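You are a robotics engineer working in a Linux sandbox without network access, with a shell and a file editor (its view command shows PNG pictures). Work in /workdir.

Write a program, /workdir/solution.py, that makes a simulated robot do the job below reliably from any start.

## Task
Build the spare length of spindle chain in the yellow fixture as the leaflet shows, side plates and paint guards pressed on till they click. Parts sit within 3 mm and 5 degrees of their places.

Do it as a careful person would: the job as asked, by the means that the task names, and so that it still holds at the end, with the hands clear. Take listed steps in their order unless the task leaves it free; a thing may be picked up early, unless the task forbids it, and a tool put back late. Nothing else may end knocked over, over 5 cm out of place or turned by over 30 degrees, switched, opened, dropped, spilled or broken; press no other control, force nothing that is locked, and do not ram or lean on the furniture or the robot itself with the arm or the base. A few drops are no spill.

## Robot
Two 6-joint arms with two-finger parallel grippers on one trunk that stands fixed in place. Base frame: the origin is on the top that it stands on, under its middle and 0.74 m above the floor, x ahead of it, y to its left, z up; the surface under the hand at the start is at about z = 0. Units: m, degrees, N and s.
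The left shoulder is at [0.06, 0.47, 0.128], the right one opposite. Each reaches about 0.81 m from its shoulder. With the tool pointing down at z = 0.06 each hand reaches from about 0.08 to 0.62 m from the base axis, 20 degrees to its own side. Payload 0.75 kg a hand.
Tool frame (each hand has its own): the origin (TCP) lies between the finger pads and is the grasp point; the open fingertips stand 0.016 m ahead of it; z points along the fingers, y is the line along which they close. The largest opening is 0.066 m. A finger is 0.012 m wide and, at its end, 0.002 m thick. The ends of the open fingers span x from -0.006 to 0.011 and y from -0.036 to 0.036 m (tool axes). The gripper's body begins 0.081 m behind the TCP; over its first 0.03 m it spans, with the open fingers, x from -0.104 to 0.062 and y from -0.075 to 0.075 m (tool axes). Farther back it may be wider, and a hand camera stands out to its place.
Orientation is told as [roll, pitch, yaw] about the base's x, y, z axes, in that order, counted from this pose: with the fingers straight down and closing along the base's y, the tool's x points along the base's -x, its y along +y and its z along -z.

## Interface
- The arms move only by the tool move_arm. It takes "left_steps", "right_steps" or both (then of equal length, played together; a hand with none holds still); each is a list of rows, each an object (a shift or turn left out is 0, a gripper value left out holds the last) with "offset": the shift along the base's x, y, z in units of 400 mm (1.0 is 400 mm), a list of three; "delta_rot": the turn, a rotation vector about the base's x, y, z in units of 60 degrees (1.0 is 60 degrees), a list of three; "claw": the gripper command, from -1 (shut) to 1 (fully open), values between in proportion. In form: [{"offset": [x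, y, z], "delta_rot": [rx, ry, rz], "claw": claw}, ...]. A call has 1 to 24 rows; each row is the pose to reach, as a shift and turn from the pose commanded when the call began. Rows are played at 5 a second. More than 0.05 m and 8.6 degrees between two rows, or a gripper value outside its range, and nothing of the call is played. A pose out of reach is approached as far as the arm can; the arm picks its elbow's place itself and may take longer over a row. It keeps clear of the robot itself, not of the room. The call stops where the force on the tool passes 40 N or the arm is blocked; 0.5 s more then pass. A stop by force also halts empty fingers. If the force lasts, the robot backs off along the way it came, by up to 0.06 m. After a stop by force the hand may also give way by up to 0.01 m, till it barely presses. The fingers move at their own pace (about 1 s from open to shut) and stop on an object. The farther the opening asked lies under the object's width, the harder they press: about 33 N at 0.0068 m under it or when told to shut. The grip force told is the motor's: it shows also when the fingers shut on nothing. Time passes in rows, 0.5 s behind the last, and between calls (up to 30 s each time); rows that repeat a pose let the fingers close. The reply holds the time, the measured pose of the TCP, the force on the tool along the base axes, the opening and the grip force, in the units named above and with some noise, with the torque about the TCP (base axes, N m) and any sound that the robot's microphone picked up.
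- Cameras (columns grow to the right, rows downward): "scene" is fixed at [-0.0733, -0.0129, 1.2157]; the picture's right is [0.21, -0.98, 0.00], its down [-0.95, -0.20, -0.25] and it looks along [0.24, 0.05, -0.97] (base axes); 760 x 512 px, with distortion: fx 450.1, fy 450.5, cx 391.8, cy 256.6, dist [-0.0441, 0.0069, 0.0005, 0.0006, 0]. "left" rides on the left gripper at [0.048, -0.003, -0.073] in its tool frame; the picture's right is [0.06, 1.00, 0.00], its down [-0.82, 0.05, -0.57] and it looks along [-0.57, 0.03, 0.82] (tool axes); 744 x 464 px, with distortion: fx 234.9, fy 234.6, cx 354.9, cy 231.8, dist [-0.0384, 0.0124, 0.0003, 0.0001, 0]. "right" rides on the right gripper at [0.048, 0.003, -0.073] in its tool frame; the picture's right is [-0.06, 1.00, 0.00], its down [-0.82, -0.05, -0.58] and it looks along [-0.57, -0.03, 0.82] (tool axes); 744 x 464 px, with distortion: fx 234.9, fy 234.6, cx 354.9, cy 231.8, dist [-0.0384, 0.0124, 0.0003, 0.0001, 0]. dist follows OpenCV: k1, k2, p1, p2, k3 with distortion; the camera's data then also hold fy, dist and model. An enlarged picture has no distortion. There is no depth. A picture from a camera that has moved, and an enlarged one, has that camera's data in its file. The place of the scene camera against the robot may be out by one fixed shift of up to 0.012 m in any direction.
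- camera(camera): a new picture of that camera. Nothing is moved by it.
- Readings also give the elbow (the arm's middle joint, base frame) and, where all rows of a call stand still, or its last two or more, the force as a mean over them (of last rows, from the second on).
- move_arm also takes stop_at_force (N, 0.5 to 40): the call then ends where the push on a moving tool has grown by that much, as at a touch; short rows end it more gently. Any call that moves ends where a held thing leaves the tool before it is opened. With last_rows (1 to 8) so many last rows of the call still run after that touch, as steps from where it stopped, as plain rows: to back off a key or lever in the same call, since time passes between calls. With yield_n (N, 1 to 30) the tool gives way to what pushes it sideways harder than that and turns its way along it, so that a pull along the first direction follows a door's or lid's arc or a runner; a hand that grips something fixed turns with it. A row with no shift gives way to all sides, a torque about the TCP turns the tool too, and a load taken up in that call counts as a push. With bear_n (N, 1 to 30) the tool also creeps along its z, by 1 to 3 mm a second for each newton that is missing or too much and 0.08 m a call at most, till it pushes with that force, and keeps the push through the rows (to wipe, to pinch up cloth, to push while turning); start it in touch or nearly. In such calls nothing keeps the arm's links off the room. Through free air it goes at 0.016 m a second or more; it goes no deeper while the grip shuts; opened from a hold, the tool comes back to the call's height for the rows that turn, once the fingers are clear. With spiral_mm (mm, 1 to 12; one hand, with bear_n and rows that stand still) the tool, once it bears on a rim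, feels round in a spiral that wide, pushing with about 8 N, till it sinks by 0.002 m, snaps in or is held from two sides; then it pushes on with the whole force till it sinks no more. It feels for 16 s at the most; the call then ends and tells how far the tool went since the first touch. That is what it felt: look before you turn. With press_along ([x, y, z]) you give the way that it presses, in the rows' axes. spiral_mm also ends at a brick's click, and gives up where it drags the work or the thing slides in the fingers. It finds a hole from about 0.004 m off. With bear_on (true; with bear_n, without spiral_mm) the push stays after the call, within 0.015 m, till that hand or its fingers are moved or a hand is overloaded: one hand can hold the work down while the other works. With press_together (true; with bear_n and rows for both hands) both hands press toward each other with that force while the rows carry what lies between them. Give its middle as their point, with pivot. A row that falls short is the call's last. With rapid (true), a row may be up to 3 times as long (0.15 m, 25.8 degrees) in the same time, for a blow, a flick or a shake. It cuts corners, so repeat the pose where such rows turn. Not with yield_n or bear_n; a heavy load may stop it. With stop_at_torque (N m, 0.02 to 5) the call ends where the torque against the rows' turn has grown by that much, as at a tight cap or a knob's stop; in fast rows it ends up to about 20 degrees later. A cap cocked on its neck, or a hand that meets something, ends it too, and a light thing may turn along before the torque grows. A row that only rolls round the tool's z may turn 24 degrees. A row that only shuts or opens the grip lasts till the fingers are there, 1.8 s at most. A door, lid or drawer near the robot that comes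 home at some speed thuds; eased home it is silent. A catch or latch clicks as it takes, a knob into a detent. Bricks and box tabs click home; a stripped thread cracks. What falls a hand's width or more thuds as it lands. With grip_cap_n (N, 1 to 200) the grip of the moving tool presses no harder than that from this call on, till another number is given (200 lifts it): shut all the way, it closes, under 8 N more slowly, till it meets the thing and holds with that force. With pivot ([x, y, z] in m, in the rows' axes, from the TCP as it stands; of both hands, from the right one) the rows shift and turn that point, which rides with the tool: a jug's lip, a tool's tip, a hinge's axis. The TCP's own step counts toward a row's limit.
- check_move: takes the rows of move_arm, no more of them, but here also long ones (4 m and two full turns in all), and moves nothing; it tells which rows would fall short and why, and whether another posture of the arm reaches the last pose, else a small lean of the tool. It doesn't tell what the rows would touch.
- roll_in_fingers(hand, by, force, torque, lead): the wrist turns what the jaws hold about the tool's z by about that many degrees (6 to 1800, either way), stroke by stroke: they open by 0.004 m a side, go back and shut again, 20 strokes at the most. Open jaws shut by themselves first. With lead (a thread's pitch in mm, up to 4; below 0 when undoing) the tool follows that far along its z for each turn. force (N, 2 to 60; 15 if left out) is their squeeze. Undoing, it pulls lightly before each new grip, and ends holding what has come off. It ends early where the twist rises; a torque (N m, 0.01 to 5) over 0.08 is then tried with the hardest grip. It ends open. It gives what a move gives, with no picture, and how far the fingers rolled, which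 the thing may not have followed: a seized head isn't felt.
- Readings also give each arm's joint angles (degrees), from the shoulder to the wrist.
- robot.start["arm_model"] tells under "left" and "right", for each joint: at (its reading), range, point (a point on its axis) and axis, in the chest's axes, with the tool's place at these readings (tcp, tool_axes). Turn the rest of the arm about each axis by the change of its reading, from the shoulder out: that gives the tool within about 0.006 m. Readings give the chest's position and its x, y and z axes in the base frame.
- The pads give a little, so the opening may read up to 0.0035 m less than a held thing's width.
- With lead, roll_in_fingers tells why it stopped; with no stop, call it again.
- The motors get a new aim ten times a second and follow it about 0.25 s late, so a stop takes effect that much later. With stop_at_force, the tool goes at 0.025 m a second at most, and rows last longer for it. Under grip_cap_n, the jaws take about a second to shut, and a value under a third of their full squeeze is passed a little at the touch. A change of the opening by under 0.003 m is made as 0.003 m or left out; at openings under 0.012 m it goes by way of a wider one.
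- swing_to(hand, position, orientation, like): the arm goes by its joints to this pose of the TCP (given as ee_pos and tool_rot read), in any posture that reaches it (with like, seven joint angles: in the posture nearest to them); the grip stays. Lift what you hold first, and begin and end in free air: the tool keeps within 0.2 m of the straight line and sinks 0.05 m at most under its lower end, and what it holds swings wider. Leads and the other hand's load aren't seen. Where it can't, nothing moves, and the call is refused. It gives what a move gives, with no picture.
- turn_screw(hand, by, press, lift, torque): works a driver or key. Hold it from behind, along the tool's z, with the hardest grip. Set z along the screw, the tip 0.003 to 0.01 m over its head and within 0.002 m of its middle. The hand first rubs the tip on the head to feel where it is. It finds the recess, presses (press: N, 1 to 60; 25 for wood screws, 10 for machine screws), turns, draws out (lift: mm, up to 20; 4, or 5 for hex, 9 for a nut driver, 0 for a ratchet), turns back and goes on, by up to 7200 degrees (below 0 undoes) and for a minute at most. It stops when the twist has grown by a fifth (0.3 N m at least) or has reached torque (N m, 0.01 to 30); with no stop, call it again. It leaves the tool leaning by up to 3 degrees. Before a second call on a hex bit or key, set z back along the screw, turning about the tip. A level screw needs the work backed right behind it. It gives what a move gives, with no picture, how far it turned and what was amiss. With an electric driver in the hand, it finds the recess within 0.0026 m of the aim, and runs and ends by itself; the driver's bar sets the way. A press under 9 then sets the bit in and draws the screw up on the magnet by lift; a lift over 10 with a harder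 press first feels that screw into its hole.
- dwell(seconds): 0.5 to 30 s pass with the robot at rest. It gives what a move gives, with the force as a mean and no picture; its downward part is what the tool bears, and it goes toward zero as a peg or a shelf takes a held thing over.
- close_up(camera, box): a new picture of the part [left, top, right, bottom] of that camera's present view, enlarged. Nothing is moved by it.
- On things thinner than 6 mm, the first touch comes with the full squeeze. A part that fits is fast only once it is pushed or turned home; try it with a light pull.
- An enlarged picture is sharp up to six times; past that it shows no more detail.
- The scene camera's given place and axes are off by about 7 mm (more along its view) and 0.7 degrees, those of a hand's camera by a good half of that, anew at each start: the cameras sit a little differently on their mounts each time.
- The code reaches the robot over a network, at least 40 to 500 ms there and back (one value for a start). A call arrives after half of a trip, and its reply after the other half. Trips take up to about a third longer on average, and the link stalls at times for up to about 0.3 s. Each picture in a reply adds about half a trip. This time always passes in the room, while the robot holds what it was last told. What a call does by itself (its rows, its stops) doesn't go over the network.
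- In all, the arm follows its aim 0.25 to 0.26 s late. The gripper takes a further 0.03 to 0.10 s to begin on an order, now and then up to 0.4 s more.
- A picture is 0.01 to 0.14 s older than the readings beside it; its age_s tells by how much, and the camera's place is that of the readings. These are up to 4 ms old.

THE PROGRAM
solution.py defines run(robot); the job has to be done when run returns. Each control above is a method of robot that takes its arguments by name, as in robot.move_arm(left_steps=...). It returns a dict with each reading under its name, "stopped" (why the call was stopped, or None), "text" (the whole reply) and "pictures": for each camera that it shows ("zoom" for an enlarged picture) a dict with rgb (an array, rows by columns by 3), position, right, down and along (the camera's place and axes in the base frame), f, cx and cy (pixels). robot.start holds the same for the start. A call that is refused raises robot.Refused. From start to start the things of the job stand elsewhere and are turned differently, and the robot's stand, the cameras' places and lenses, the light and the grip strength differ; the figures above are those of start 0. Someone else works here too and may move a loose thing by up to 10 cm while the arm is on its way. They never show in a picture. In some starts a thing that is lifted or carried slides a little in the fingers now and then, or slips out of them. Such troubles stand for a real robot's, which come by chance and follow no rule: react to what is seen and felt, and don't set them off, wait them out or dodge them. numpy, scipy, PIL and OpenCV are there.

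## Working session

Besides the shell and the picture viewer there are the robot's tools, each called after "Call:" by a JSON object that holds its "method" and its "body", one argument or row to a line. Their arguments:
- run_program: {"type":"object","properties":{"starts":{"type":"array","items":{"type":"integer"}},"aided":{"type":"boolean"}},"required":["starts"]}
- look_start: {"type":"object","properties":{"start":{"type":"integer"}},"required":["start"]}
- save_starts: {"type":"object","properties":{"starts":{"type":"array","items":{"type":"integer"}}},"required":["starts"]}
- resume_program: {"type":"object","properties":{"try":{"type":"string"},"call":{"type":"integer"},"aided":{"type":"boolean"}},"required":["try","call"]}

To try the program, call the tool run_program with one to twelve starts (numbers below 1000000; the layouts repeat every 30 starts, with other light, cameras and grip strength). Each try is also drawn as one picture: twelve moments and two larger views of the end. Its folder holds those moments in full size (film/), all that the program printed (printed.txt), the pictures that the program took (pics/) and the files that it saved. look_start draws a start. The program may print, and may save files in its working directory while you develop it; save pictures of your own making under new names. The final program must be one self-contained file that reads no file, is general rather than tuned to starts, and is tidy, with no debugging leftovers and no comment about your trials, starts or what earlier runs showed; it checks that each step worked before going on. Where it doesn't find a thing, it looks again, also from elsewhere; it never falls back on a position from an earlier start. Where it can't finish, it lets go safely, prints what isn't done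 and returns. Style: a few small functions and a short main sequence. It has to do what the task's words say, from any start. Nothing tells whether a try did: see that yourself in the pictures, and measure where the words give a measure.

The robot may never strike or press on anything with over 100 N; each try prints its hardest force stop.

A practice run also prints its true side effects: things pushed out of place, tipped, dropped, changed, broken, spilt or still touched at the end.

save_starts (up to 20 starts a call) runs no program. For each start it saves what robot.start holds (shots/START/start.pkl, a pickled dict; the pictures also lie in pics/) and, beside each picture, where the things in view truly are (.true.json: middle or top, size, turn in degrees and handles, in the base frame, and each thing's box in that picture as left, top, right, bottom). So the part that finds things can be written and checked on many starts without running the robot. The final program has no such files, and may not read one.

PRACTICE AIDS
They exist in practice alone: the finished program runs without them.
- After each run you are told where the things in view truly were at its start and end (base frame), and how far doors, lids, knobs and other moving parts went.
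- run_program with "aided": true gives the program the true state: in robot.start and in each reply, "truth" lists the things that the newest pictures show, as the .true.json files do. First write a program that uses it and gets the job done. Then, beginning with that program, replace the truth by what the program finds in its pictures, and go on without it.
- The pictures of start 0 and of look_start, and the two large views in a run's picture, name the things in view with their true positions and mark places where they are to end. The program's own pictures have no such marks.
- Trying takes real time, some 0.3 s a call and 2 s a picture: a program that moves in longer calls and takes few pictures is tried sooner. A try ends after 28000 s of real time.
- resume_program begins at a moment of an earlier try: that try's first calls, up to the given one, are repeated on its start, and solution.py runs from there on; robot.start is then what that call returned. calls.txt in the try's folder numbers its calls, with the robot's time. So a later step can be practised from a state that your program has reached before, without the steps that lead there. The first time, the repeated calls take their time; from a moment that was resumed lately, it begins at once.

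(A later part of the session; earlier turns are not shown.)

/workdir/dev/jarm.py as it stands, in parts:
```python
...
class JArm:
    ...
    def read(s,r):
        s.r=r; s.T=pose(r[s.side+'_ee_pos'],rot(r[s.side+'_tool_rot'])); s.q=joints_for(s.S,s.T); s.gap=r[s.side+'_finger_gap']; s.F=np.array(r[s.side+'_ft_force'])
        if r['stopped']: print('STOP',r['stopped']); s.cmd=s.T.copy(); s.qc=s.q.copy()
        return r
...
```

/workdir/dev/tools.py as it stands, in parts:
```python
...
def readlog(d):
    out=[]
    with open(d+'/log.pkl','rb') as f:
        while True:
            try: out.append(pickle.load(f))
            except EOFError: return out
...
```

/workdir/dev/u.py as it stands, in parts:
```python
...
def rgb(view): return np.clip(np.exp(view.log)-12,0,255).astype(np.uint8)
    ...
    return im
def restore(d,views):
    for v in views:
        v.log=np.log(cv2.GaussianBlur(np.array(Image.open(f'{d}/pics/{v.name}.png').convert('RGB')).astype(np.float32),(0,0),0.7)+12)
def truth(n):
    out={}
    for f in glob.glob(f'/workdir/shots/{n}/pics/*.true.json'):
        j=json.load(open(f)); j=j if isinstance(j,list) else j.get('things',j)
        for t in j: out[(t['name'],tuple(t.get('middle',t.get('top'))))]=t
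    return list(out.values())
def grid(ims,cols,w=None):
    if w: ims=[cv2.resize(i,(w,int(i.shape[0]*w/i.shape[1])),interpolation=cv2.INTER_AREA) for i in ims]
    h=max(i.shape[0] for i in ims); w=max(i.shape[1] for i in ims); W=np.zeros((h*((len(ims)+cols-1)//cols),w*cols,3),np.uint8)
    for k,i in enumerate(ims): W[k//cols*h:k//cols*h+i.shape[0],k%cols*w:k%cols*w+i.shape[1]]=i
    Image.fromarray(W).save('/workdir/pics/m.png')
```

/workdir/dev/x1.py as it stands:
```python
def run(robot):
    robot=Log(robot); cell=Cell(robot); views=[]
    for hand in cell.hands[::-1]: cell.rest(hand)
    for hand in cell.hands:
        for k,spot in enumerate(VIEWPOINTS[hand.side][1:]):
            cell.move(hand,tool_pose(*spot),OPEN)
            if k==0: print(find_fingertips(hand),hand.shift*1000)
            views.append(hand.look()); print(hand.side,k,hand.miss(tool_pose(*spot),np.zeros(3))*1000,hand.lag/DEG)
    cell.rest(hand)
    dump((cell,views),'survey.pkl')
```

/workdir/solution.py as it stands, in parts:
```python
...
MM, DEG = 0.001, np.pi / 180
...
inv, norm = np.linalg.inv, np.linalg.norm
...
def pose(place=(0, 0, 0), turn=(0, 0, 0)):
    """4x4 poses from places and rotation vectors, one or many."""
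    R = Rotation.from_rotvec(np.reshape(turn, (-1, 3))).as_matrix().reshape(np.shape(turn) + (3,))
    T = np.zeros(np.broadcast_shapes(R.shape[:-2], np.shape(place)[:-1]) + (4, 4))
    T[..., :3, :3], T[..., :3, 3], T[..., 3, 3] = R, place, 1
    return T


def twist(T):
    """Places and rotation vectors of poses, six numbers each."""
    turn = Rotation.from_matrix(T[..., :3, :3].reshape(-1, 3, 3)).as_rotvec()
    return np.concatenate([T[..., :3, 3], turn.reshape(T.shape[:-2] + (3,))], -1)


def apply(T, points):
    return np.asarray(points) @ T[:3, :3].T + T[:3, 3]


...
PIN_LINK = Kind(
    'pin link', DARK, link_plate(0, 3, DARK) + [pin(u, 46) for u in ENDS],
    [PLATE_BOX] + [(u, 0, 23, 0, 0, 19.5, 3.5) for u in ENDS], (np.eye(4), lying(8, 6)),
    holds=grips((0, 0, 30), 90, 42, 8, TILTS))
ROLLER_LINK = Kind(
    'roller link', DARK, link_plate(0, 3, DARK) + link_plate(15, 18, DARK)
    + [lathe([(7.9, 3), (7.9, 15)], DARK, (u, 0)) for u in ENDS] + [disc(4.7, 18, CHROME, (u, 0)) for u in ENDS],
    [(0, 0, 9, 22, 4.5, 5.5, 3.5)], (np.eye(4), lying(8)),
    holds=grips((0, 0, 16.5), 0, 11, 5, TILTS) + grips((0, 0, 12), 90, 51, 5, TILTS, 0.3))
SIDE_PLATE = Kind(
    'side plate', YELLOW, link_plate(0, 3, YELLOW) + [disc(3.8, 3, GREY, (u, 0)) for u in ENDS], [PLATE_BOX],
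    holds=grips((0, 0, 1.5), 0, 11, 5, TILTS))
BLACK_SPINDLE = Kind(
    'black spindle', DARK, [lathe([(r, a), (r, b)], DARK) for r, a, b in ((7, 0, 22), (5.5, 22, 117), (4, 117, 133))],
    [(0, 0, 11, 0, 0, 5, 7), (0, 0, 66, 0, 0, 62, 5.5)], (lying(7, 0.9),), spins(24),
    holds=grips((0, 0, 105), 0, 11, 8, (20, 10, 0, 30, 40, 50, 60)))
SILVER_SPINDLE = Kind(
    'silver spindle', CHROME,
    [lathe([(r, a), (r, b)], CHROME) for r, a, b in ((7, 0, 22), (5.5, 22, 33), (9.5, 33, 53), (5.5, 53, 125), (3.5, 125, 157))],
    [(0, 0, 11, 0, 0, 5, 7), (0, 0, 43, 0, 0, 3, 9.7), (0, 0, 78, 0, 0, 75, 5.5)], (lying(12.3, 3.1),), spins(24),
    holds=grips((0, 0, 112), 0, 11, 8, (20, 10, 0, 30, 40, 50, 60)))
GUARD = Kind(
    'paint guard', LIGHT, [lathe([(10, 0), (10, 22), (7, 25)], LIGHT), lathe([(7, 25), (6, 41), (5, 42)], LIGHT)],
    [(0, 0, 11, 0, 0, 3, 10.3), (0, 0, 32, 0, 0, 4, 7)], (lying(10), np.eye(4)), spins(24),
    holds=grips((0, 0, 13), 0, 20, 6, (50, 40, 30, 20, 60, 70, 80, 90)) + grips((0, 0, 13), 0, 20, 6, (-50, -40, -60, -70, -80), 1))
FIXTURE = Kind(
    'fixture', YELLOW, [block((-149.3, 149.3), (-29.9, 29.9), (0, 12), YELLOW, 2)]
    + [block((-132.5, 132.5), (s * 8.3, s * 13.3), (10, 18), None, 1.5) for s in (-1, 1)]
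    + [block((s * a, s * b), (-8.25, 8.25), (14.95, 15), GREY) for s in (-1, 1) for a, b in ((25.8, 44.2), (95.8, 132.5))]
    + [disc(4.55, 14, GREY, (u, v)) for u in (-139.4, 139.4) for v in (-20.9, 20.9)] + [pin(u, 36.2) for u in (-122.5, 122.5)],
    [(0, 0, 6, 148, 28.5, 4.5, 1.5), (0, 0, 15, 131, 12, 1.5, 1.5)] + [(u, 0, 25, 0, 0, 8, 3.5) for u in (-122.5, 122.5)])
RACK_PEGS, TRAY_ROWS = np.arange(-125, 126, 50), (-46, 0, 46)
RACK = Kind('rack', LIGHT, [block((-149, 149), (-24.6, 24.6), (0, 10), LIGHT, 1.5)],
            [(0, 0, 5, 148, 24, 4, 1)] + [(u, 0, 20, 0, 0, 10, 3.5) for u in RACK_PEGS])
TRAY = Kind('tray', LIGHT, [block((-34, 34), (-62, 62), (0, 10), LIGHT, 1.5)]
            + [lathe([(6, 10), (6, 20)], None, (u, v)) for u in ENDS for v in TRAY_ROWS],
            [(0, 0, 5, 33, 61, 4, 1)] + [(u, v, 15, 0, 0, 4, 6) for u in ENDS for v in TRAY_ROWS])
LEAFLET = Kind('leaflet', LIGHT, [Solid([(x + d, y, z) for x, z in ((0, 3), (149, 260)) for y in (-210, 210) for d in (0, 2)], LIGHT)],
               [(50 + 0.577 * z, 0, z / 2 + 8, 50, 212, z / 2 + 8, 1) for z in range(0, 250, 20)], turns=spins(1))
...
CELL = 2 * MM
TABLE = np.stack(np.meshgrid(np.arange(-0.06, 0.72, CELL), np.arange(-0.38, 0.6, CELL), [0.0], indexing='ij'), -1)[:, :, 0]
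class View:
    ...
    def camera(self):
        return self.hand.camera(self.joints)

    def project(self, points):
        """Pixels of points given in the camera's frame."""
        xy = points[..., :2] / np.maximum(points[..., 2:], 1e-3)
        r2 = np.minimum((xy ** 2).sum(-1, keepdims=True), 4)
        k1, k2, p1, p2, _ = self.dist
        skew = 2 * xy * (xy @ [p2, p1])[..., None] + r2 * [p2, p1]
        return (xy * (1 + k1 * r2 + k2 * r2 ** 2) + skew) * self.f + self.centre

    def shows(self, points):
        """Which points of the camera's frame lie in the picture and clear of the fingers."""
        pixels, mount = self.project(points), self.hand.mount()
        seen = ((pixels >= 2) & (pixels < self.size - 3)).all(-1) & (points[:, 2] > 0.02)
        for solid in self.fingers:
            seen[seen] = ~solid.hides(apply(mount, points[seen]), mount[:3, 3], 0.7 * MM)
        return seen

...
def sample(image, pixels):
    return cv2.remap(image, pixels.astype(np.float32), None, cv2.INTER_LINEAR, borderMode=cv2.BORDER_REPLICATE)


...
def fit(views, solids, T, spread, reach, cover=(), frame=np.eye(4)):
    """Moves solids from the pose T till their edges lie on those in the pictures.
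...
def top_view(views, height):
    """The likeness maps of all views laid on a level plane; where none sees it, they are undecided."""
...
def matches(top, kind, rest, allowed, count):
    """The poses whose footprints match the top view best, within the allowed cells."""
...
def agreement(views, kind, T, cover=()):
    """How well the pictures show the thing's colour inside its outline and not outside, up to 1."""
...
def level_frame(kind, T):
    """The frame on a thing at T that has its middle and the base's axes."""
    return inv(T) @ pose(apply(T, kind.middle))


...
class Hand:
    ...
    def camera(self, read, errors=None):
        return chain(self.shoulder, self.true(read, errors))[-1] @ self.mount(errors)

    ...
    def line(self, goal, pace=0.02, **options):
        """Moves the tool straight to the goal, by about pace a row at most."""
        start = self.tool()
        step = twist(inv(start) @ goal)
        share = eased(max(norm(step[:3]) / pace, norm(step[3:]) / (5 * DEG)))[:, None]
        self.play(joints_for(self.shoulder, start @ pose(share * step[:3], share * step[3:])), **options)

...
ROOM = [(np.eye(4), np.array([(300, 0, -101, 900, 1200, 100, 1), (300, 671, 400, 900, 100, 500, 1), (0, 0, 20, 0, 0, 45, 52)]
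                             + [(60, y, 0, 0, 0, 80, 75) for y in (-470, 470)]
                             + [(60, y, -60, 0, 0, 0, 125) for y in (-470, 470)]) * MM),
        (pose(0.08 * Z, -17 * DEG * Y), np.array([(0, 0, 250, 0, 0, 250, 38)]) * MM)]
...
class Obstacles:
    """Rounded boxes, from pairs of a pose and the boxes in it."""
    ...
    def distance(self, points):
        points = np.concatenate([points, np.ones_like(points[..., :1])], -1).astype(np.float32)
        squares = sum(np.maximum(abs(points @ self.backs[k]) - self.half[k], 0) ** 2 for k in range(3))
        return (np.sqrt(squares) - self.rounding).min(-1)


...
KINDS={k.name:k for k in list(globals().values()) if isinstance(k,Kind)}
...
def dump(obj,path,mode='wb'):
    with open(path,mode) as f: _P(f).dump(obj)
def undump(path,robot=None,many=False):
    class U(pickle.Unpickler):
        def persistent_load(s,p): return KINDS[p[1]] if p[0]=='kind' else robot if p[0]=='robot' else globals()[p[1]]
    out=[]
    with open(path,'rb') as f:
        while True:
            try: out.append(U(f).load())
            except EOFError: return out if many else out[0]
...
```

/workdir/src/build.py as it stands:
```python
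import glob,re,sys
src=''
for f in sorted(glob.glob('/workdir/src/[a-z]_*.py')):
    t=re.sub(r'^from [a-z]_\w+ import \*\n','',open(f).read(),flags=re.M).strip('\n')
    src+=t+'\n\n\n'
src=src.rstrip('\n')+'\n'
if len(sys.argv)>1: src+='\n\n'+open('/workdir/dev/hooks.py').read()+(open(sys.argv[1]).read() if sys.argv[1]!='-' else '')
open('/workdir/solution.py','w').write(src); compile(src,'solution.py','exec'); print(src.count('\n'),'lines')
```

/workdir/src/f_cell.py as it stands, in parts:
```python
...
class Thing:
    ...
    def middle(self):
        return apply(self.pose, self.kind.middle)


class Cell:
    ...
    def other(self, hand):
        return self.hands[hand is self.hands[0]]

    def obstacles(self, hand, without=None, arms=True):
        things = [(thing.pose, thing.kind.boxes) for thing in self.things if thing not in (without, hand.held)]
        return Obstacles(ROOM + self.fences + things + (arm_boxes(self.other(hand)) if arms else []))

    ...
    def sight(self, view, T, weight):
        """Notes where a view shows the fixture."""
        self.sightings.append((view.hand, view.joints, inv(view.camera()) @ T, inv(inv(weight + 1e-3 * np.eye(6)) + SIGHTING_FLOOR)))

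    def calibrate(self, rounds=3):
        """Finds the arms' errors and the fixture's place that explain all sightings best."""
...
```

View /workdir/pics/m.png

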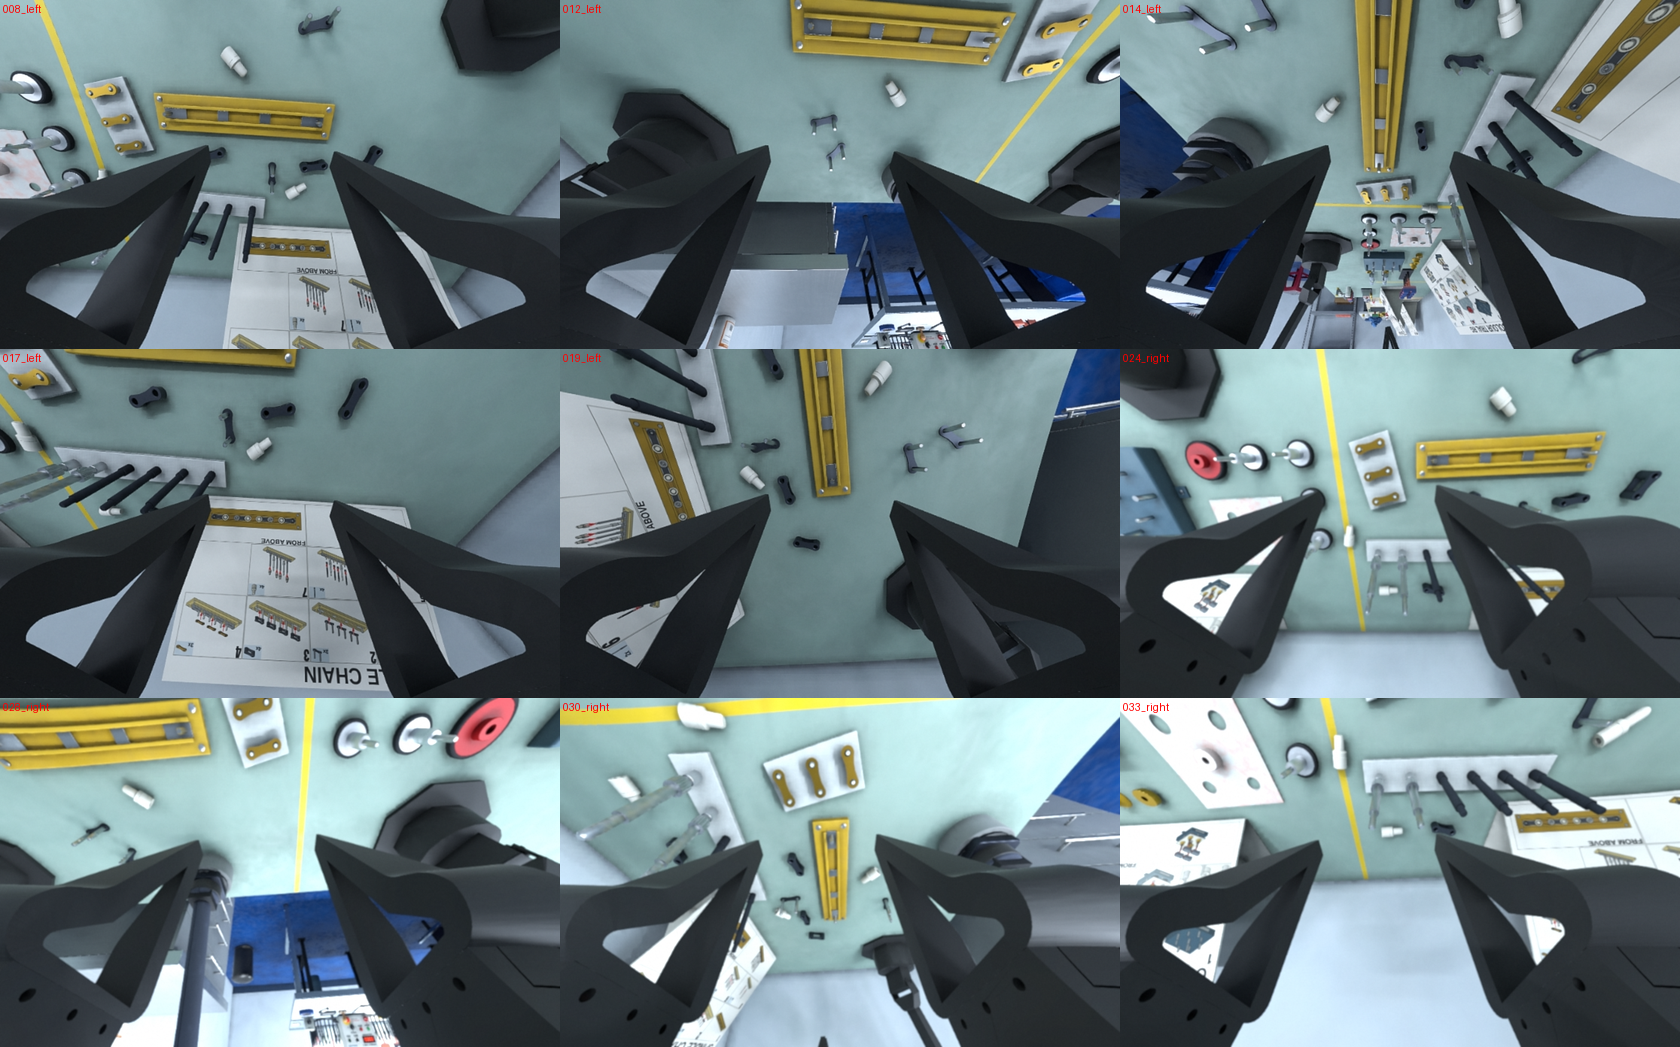

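```bash
cd /workdir && sed -i "s/t.get('middle',t.get('top'))/t['centre']/" dev/u.py && cat > src/g_find.py <<'E'
from f_cell import *
# ---------------------------------------------------------------- finding things

LOOSE = {PIN_LINK: 3, ROLLER_LINK: 4, GUARD: 4}
LEVEL = np.array([10 * MM, 10 * MM, 1 * MM, 0.01, 0.01, 0.3])


def nearest_turn(kind, T, like):
    """Of the poses that look the same as T, the one nearest to like."""
    options = T @ kind.turns
    return options[norm(twist(inv(like) @ options)[:, 3:], axis=1).argmin()]


def area(x_low, x_high, y_low, y_high):
    return (TABLE[..., 0] > x_low) & (TABLE[..., 0] < x_high) & (TABLE[..., 1] > y_low) & (TABLE[..., 1] < y_high)


def register(cell, views):
    """Finds the fixture in the views, and by it the errors of the arms."""
    known = len(cell.sightings)
    for view in views:
        guesses = [cell.fixture.pose] if cell.fixture else []
        if not any(sighting[0] is view.hand for sighting in cell.sightings):
            guesses += matches(top_view([view], 12 * MM), FIXTURE, np.eye(4), area(0.1, 0.42, -0.2, 0.3), 2)
        fits = [fit([view], FIXTURE.solids, T, [0.02] * 3 + [0.06] * 3, np.array([20, 12, 6, 3]) * MM) for T in guesses]
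        T, score, weight = max(fits, key=lambda found: found[1], default=(None, 0, None))
        if score > 0.55:
            cell.fixture = cell.fixture or Thing(FIXTURE, T)
            cell.sight(view, nearest_turn(FIXTURE, T, cell.fixture.pose), weight)
            cell.calibrate()
    if cell.fixture:
        del cell.sightings[known:]
        for view in views:
            T, score, weight = fit([view], FIXTURE.solids, cell.fixture.pose, [0.005] * 3 + [0.02] * 3, np.array([8, 4, 2]) * MM)
            if score > 0.55:
                cell.sight(view, T, weight)
        cell.calibrate()


def examine(views, kind, T, cover=()):
    """Lays a thing that rests near T on the views; returns its pose and how good the match is, up to 1."""
    good = [view for view in views if view.shows(apply(inv(view.camera()) @ T, kind.points)).mean() > 0.3
            and norm(view.camera()[:3, 3] - T[:3, 3]) < 2.2 * view.camera()[2, 3]]
    T, score, _ = fit(good, kind.solids, T, LEVEL, np.array([9, 5, 2]) * MM, cover, level_frame(kind, T))
    return T, (score + agreement(good, kind, T, cover)) / 2 * (1 if len(good) > 1 else 0.85)


def find_stand(views, top, kind, allowed):
    found = [examine(views, kind, T) for T in matches(top, kind, np.eye(4), allowed, 3)]
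    T, quality = max(found, key=lambda match: match[1], default=(None, 0))
    thing = Thing(kind, T); thing.quality = quality  #DEV
    return thing if quality > 0.3 else None


def stock(views, rack, tray):
    """The spindles in the rack and the side plates on the tray."""
    slots = [rack.pose @ pose((u * MM, 0, 10 * MM)) for u in RACK_PEGS]
    slots.sort(key=lambda T: -agreement(views, BLACK_SPINDLE, T))
    return ([Thing(BLACK_SPINDLE if k < 4 else SILVER_SPINDLE, T) for k, T in enumerate(slots)]
            + [Thing(SIDE_PLATE, tray.pose @ pose((0, v * MM, 20 * MM))) for v in TRAY_ROWS])


def find_loose(cell, views, top, kinds):
    """Adds things of these kinds that lie on the table, the best matches first, till their number is full."""
    allowed = cell.obstacles_alone().distance(TABLE[::2, ::2] + 12 * MM * Z).repeat(2, 0).repeat(2, 1)[:len(TABLE), :TABLE.shape[1]] > 4 * MM
    cover = [(thing.kind.solids, thing.pose) for thing in cell.things if thing.kind in (BLACK_SPINDLE, SILVER_SPINDLE, LEAFLET)]
    found = [(kind, *examine(views, kind, T, cover)) for kind in kinds for T in matches(top, kind, kind.rests[0], allowed, 9)]
    cell.found = found  #DEV
    for kind, T, quality in sorted(found, key=lambda match: -match[2]):
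        thing = Thing(kind, T)
        thing.quality = quality  #DEV
        if (quality > 0.4 and len(cell.all(kind)) < LOOSE[kind]
                and all(norm(thing.middle()[:2] - other.middle()[:2]) > 0.025 for other in cell.things if other.kind in LOOSE)):
            cell.things.append(thing)
E
python3 - <<'E'
s=open('/workdir/src/f_cell.py').read()
s=s.replace('''    def obstacles(self, hand, without=None, arms=True):''','''    def all(self, kind):
        return [thing for thing in self.things if thing.kind is kind]

    def obstacles_alone(self):
        return Obstacles(ROOM[1:] + [(ROOM[0][0], ROOM[0][1][1:])] + [(thing.pose, thing.kind.boxes) for thing in self.things])

    def obstacles(self, hand, without=None, arms=True):''')
open('/workdir/src/f_cell.py','w').write(s)
E
cat > dev/t23.py <<'E'
import sys; sys.path[:0]=['/workdir','/workdir/dev']
from u import *
import solution as M
from solution import *
ims=[]
for n in map(int,sys.argv[1:]):
    d=f'/workdir/runs/009_start{n}'; cell,views=undump(d+'/survey.pkl'); restore(d,views); t=time.process_time()
    register(cell,views); t1=time.process_time()
    print(n,'sightings',len(cell.sightings),'fix',twist(cell.fixture.pose)[[0,1,5]]*[1000,1000,57.3],'t %.1f'%(t1-t),end=' ')
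    top=top_view(views,6*MM)
    rack=find_stand(views,top,RACK,area(.3,.6,-.3,.3)); tray=find_stand(views,top,TRAY,area(0.05,.45,-.34,.3)); leaf=find_stand(views,top,LEAFLET,area(.4,.7,-.15,.55))
    print('stands',[round(x.quality,2) if x else None for x in (rack,tray,leaf)],'t %.1f'%(time.process_time()-t1),end=' '); t1=time.process_time()
    cell.things=[x for x in [cell.fixture,rack,tray,leaf] if x]+stock(views,rack,tray)
    find_loose(cell,views,top,LOOSE); print('t %.1f'%(time.process_time()-t1))
    tr=truth(n)
    for kind in (PIN_LINK,ROLLER_LINK,GUARD,SIDE_PLATE,BLACK_SPINDLE,SILVER_SPINDLE):
        c=np.array([t['centre'] for t in tr if t['name']==kind.name]).reshape(-1,3)
        print('   ',kind.name[:6],' '.join('%s/%s'%('%.2f'%x.quality if hasattr(x,'quality') else '', '%.0f'%(norm(c-x.middle(),axis=1).min()*1000) if len(c) and kind is not GUARD else '') for x in cell.all(kind)),end=';')
    rest=[(round(q,2),k.name[0]) for k,T,q in cell.found if all(norm(apply(T,k.middle)[:2]-x.middle()[:2])>.025 for x in cell.things if x.kind in LOOSE)]
    print(' next',sorted(rest)[::-1][:2])
    im=np.clip(top@[[0,0,200],[255,255,255],[255,200,0]]+(1-top.sum(2,keepdims=True))*[0,90,0],0,255).astype(np.uint8)
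    for x in cell.things:
        for s in x.kind.solids[:3]:
            p=(apply(x.pose,s.points)[:,:2]-TABLE[0,0,:2])/CELL
            cv2.polylines(im,[cv2.convexHull(np.round(p[:,::-1]).astype(np.int32))],True,(255,0,255) if x.kind is PIN_LINK else (255,0,0))
    ims.append(im[::-1,::-1]); dump((cell,views),f'/workdir/dev/sv{n}.pkl')
grid(ims,4)
E
python3 src/build.py dev/x1.py && rm -f pics/m.png dev/cal2.pkl && python3 dev/t23.py 0 1 2 6 7 9 10 12 13 15 16 18
```

```text
905 linesTraceback (most recent call last):
  File "/workdir/dev/t23.py", line 7, in <module>
    d=f'/workdir/runs/009_start{n}'; cell,views=undump(d+'/survey.pkl'); restore(d,views); t=time.process_time()
                                                                         ~~~~~~~^^^^^^^^^
  File "/workdir/dev/u.py", line 21, in restore
    v.log=np.log(cv2.GaussianBlur(np.array(Image.open(f'{d}/pics/{v.name}.png').convert('RGB')).astype(np.float32),(0,0),0.7)+12)
                                           ~~~~~~~~~~^^^^^^^^^^^^^^^^^^^^^^^^^^
    fp = builtins.open(filename, "rb")
FileNotFoundError: [Errno 2] No such file or directory: '/workdir/runs/009_start0/pics/007_left.png'
```

View /workdir/pics/m.png

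```text
The path /workdir/pics/m.png does not exist. Please provide a valid path.
```

```bash
cd /workdir && head -22 runs/009_start0/calls.txt | cut -c1-150; python3 -c "
import sys; sys.path.insert(0,'dev')
from tools import *
print([(l[0],l[1]) for l in readlog('runs/009_start0')])"
```

```text
1 0.8 s swing_to
2 2.9 s move_arm
3 3.7 s swing_to
4 5.4 s move_arm
5 7.7 s move_arm
6 7.8 s close_up
7 8.0 s camera
8 13.6 s move_arm
9 14.6 s move_arm
10 14.8 s camera
11 18.4 s move_arm
12 18.5 s camera
13 22.2 s move_arm
14 22.4 s camera
15 25.8 s move_arm
16 25.9 s camera
17 29.2 s move_arm
18 32.3 s move_arm
19 32.4 s close_up
20 32.7 s camera
21 38.2 s move_arm
22 39.2 s move_arm
[(0, 'start'), (1, 'swing_to'), (2, 'move_arm'), (3, 'swing_to'), (4, 'move_arm'), (5, 'move_arm'), (6, 'close_up'), (7, 'camera'), (8, 'move_arm'), (9, 'move_arm'), (10, 'camera'), (11, 'move_arm'), (12, 'camera'), (13, 'move_arm'), (14, 'camera'), (15, 'move_arm'), (16, 'camera'), (17, 'move_arm'), (18, 'move_arm'), (19, 'close_up'), (20, 'camera'), (21, 'move_arm'), (22, 'move_arm'), (23, 'camera'), (24, 'move_arm'), (25, 'camera'), (26, 'move_arm'), (27, 'camera'), (28, 'move_arm')]
```

```bash
cd /workdir && python3 - <<'E'
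s=open('dev/u.py').read()
s=s.replace('''def restore(d,views):
    for v in views:
        v.log=np.log(cv2.GaussianBlur(np.array(Image.open(f'{d}/pics/{v.name}.png')''','''def picfiles(d):
    ns=[l[0] for l in readlog(d) if l[1] in ('camera','close_up')]
    fs=sorted(glob.glob(d+'/pics/*.png'),key=lambda f:int(f.split('/')[-1].split('_')[0]))
    fs=fs[len(fs)-len(ns):]
    return dict(zip(ns,fs))
def restore(d,views):
    P=picfiles(d)
    for v in views:
        v.log=np.log(cv2.GaussianBlur(np.array(Image.open(P[v.n])''')
open('dev/u.py','w').write(s)
E
rm -f pics/m.png; python3 dev/t23.py 0 1 2 6 7 9 10 12 13 15 16 18
```

```text
0 sightings 8 fix [257.44  87.25  88.64] t 5.6 stands [np.float64(0.64), np.float64(0.6), np.float64(0.45)] t 8.8 t 4.8
    pin li 0.60/5 0.41/398;    roller 0.72/7 0.72/6 0.62/5 0.58/11;    paint  0.79/ 0.74/ 0.62/ 0.59/;    side p /7 /6 /7;    black  /8 /8 /8 /9;    silver /9 /10; next [(np.float64(0.39), 'p'), (np.float64(0.36), 'r')]
1 sightings 7 fix [259.49  92.46  90.43] t 5.8 stands [np.float64(0.57), np.float64(0.63), np.float64(0.56)] t 8.9 t 4.9
    pin li 0.76/1 0.65/2 0.46/327;    roller 0.64/1 0.57/2 0.53/2 0.48/2;    paint  0.73/ 0.71/ 0.71/ 0.69/;    side p /4 /4 /5;    black  /4 /4 /4 /5;    silver /5 /5; next [(np.float64(0.39), 'p'), (np.float64(0.36), 'p')]
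2 sightings 7 fix [255.69  -8.61  88.88] t 5.3 stands [np.float64(0.61), np.float64(0.57), np.float64(0.67)] t 8.5 t 5.0
    pin li 0.71/1 0.69/2;    roller 0.68/4 0.64/4 0.64/1 0.64/5;    paint  0.76/ 0.72/ 0.61/ 0.58/;    side p /7 /8 /8;    black  /5 /6 /5 /6;    silver /8 /7; next [(np.float64(0.38), 'p'), (np.float64(0.35), 'p')]
6 sightings 8 fix [251.58  91.46  89.76] t 5.6 stands [np.float64(0.57), np.float64(0.52), np.float64(0.7)] t 8.5 t 5.0
    pin li 0.64/6 0.63/5 0.62/7;    roller 0.80/5 0.73/5 0.72/7 0.72/5;    paint  0.62/ 0.54/ 0.49/ 0.41/;    side p /8 /8 /8;    black  /6 /7 /7 /6;    silver /6 /7; next [(np.float64(0.39), 'p'), (np.float64(0.37), 'p')]
7 sightings 8 fix [257.47 -14.55  90.04] t 5.4 stands [np.float64(0.68), np.float64(0.55), np.float64(0.58)] t 9.2 t 4.7
    pin li 0.72/5 0.57/4 0.44/389;    roller 0.73/5 0.69/6 0.68/5 0.66/4;    paint  0.85/ 0.81/ 0.80/ 0.73/;    side p /5 /5 /5;    black  /6 /6 /6 /6;    silver /6 /6; next [(np.float64(0.41), 'p'), (np.float64(0.33), 'r')]
9 sightings 8 fix [253.7   88.86  89.73] t 5.9 stands [np.float64(0.66), np.float64(0.57), None] t 8.7 t 4.9
    pin li 0.72/4 0.56/3 0.44/480;    roller 0.70/3 0.69/5 0.65/4 0.65/5;    paint  0.78/ 0.78/ 0.70/ 0.54/;    side p /6 /6 /6;    black  /6 /6 /5 /6;    silver /6 /6; next [(np.float64(0.51), 'p'), (np.float64(0.4), 'p')]
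10 sightings 8 fix [260.6  -11.28  90.63] t 5.7 stands [np.float64(0.67), np.float64(0.37), np.float64(0.58)] t 8.5 t 4.9
    pin li 0.74/1 0.57/111 0.45/256;    roller 0.75/2 0.71/3 0.50/3;    paint  0.76/ 0.74/ 0.68/ 0.66/;    side p /211 /253 /296;    black  /2 /4 /4 /4;    silver /5 /5; next [(np.float64(0.45), 'p'), (np.float64(0.41), 'p')]
12 sightings 8 fix [254.02  -4.91  89.87] t 5.3 stands [np.float64(0.64), np.float64(0.59), np.float64(0.58)] t 8.6 t 4.8
    pin li 0.72/6 0.66/6 0.46/408;    roller 0.71/6 0.71/8 0.69/5 0.62/6;    paint  0.82/ 0.79/ 0.70/ 0.60/;    side p /6 /6 /6;    black  /5 /5 /5 /5;    silver /6 /6; next [(np.float64(0.37), 'p'), (np.float64(0.32), 'p')]
13 sightings 8 fix [252.34 -11.62  89.83] t 5.6 stands [np.float64(0.64), np.float64(0.68), np.float64(0.53)] t 8.9 t 4.5
    pin li 0.72/7 0.69/5 0.46/306;    roller 0.75/7 0.71/6 0.70/6 0.59/5;    paint  0.86/ 0.82/ 0.78/ 0.65/;    side p /7 /8 /8;    black  /6 /6 /6 /6;    silver /7 /6; next [(np.float64(0.31), 'p'), (np.float64(0.29), 'p')]
15 sightings 8 fix [246.71  -9.99  90.  ] t 5.5 stands [np.float64(0.63), np.float64(0.57), np.float64(0.63)] t 8.2 t 5.0
    pin li 0.68/12 0.61/11;    roller 0.73/11 0.71/11 0.67/12 0.51/10;    paint  0.76/ 0.70/ 0.67/ 0.65/;    side p /12 /12 /13;    black  /13 /13 /13 /12;    silver /12 /12; next [(np.float64(0.31), 'p'), (np.float64(0.31), 'p')]
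16 sightings 8 fix [258.86  -9.81  88.72] t 5.9 stands [np.float64(0.61), np.float64(0.53), np.float64(0.67)] t 8.4 t 4.9
    pin li 0.72/5 0.43/335 0.41/325;    roller 0.65/6 0.64/4 0.59/5 0.54/5;    paint  0.83/ 0.78/ 0.67/ 0.43/;    side p /5 /5 /5;    black  /8 /8 /8 /8;    silver /9 /9; next [(np.float64(0.42), 'p'), (np.float64(0.41), 'p')]
18 sightings 8 fix [252.03 -10.04  89.53] t 5.4 stands [np.float64(0.65), np.float64(0.57), np.float64(0.48)] t 8.6 t 4.8
    pin li 0.75/3 0.69/3 0.63/6;    roller 0.67/4 0.58/3 0.56/5 0.54/4;    paint  0.70/ 0.69/ 0.66/ 0.63/;    side p /8 /8 /8;    black  /8 /8 /9 /9;    silver /9 /10; next [(np.float64(0.43), 'p'), (np.float64(0.36), 'p')]
```

View /workdir/pics/m.png

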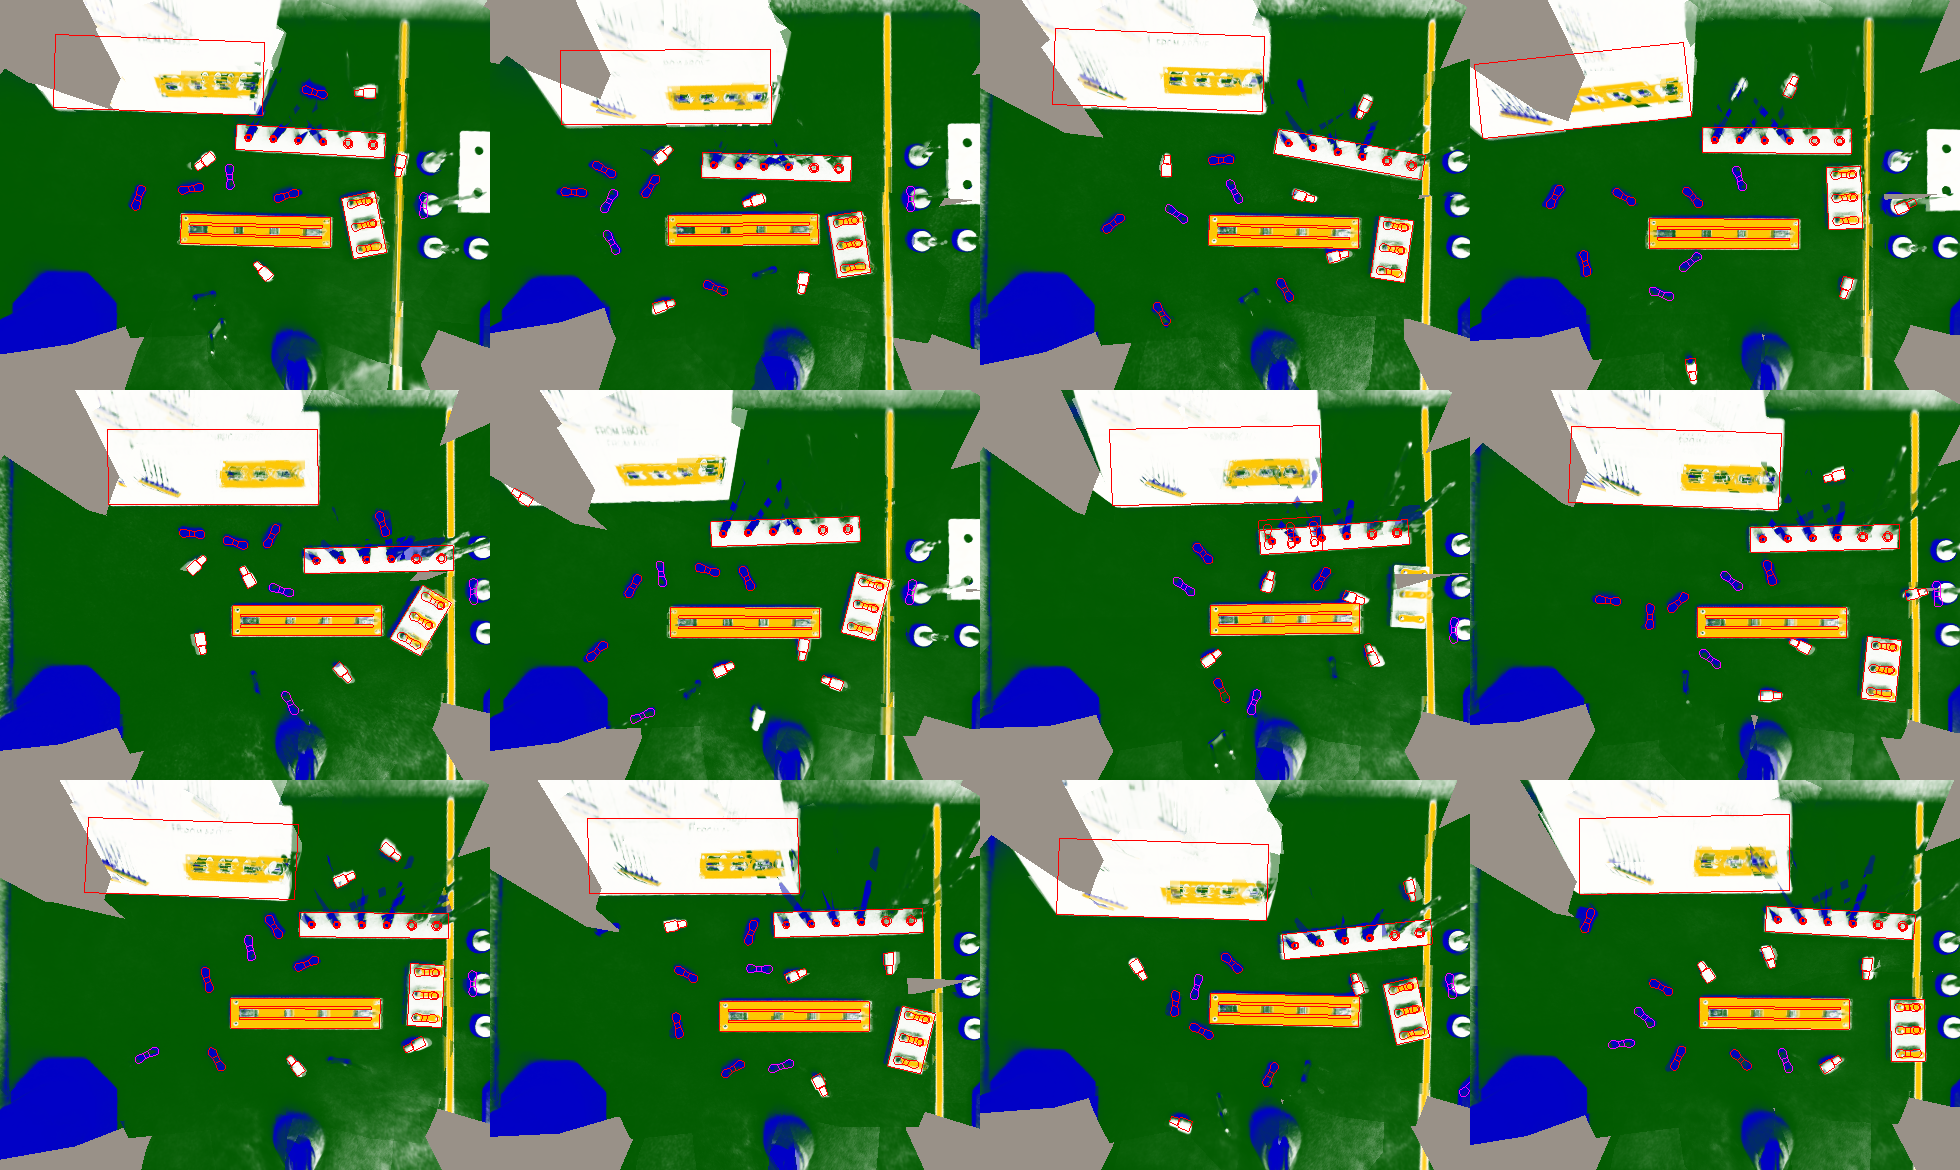

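```bash
cd /workdir && cat > dev/t24.py <<'E'
import sys; sys.path[:0]=['/workdir','/workdir/dev']
from u import *
import solution as M
from solution import *
ims=[]
for n,p in ((0,(.056,.164)),(0,(.122,.191)),(1,(.17,.048)),(10,(.014,.127)),(10,(.157,-.107)),(16,(.061,.113)),(16,(.133,-.056)),(13,(.161,-.08))):
    d=f'/workdir/runs/009_start{n}'; cell,views=undump(f'/workdir/dev/sv{n}.pkl'); restore(d,views); row=[]
    for v in views:
        c=apply(inv(v.camera()),np.array([[*p,.01]]))
        if v.shows(c)[0]:
            px=v.project(c)[0]; row.append((norm(c),cv2.resize(cv2.getRectSubPix(rgb(v),(90,70),tuple(map(float,px))),None,fx=2,fy=2,interpolation=cv2.INTER_CUBIC)))
    row=[r[1] for r in sorted(row,key=lambda r:r[0])][:4]
    ims+=row+[np.zeros((140,180,3),np.uint8)]*(4-len(row))
grid(ims,8)
E
rm -f pics/m.png; python3 dev/t24.py
```

```text
(no output)
```

View /workdir/pics/m.png

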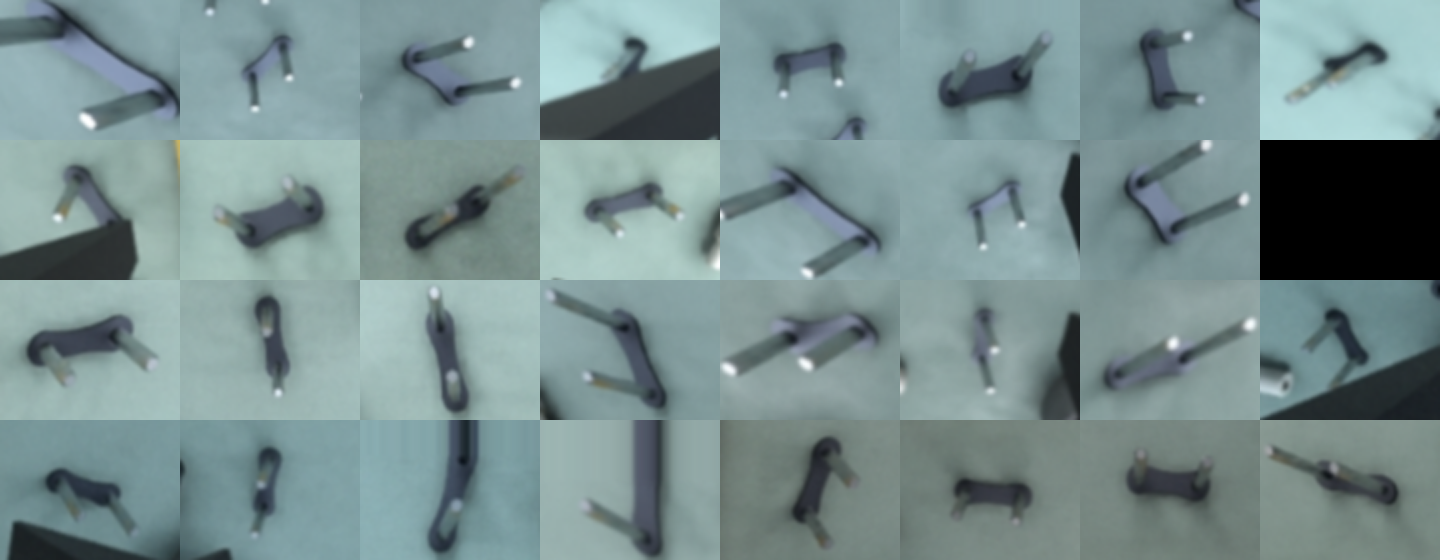

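```bash
cd /workdir && cat > dev/t25.py <<'E'
import sys; sys.path[:0]=['/workdir','/workdir/dev']
from u import *
import solution as M
from solution import *
pts={k:[] for k in ('link','guard','table','rack')}
for n in (0,1,2,6,7,9,10,12,13,15,16,18):
    d=f'/workdir/runs/009_start{n}'; cell,views=undump(f'/workdir/dev/sv{n}.pkl'); restore(d,views)
    tr=[t for t in truth(n) if t['name'] in('pin link','roller link')]
    off=np.median([min((x.middle()-t['centre'] for x in cell.things),key=norm) for t in tr],0)*[1,1,0]
    items=[]
    for t in tr:
        k=KINDS[t['name']]; T,q=examine(views,k,pose((*(t['centre']+off)[:2],0),t['yaw']*DEG*Z))
        items.append(('link',apply(T,[(u*MM,0,3*MM if k is PIN_LINK else 18*MM) for u in (-6,0,6)])))
    items+=[('guard',apply(x.pose,[(0,0,.008),(0,0,.015),(0,0,.03)])) for x in cell.all(GUARD) if x.quality>.6]
    items+=[('rack',apply(x.pose,[(u,-.018,.01) for u in(-.1,0,.1)])) for x in cell.all(RACK)]
    ob=cell.obstacles_alone(); P=TABLE[::9,::9].reshape(-1,3); P=P[(ob.distance(P)>.02)&(P[:,1]>-.18)&(P[:,0]<.4)&(P[:,0]>-.02)&(P[:,1]<.33)]
    items.append(('table',P))
    for v in views:
        e=inv(v.camera()); spots=apply(e,TABLE[::5,::5].reshape(-1,3)); med=np.median(sample(v.log,v.project(spots[v.shows(spots)])[None])[0],axis=0)
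        for k,P in items:
            c=apply(e,P); c=c[v.shows(c)&(norm(c,axis=1)<1.9*v.camera()[2,3])]
            if len(c): pts[k]+=list(sample(v.log,v.project(c)[None])[0]-med)
W=[np.full((600,600,3),255,np.uint8) for _ in range(3)]
for k,col in (('table',(0,160,0)),('rack',(255,160,0)),('link',(0,0,255)),('guard',(255,0,0))):
    D=np.array(pts[k]); b=D.mean(1); r=D[:,0]-D[:,1]; bl=D[:,2]-D[:,1]
    for w,(x,y) in zip(W,((b*200+400,300-r*800),(b*200+400,300-bl*800),(300+r*800,300-bl*800))):
        for p in zip(x,y): cv2.circle(w,(int(p[0]),int(p[1])),1,col,-1)
for w in W:
    for t in range(20,600,80): cv2.line(w,(0,t+40),(600,t+40),(200,200,200))
    for t in range(0,600,100): cv2.line(w,(t,0),(t,600),(200,200,200))
grid(W,3)
E
rm -f pics/m.png; python3 dev/t25.py
```

```text
(no output)
```

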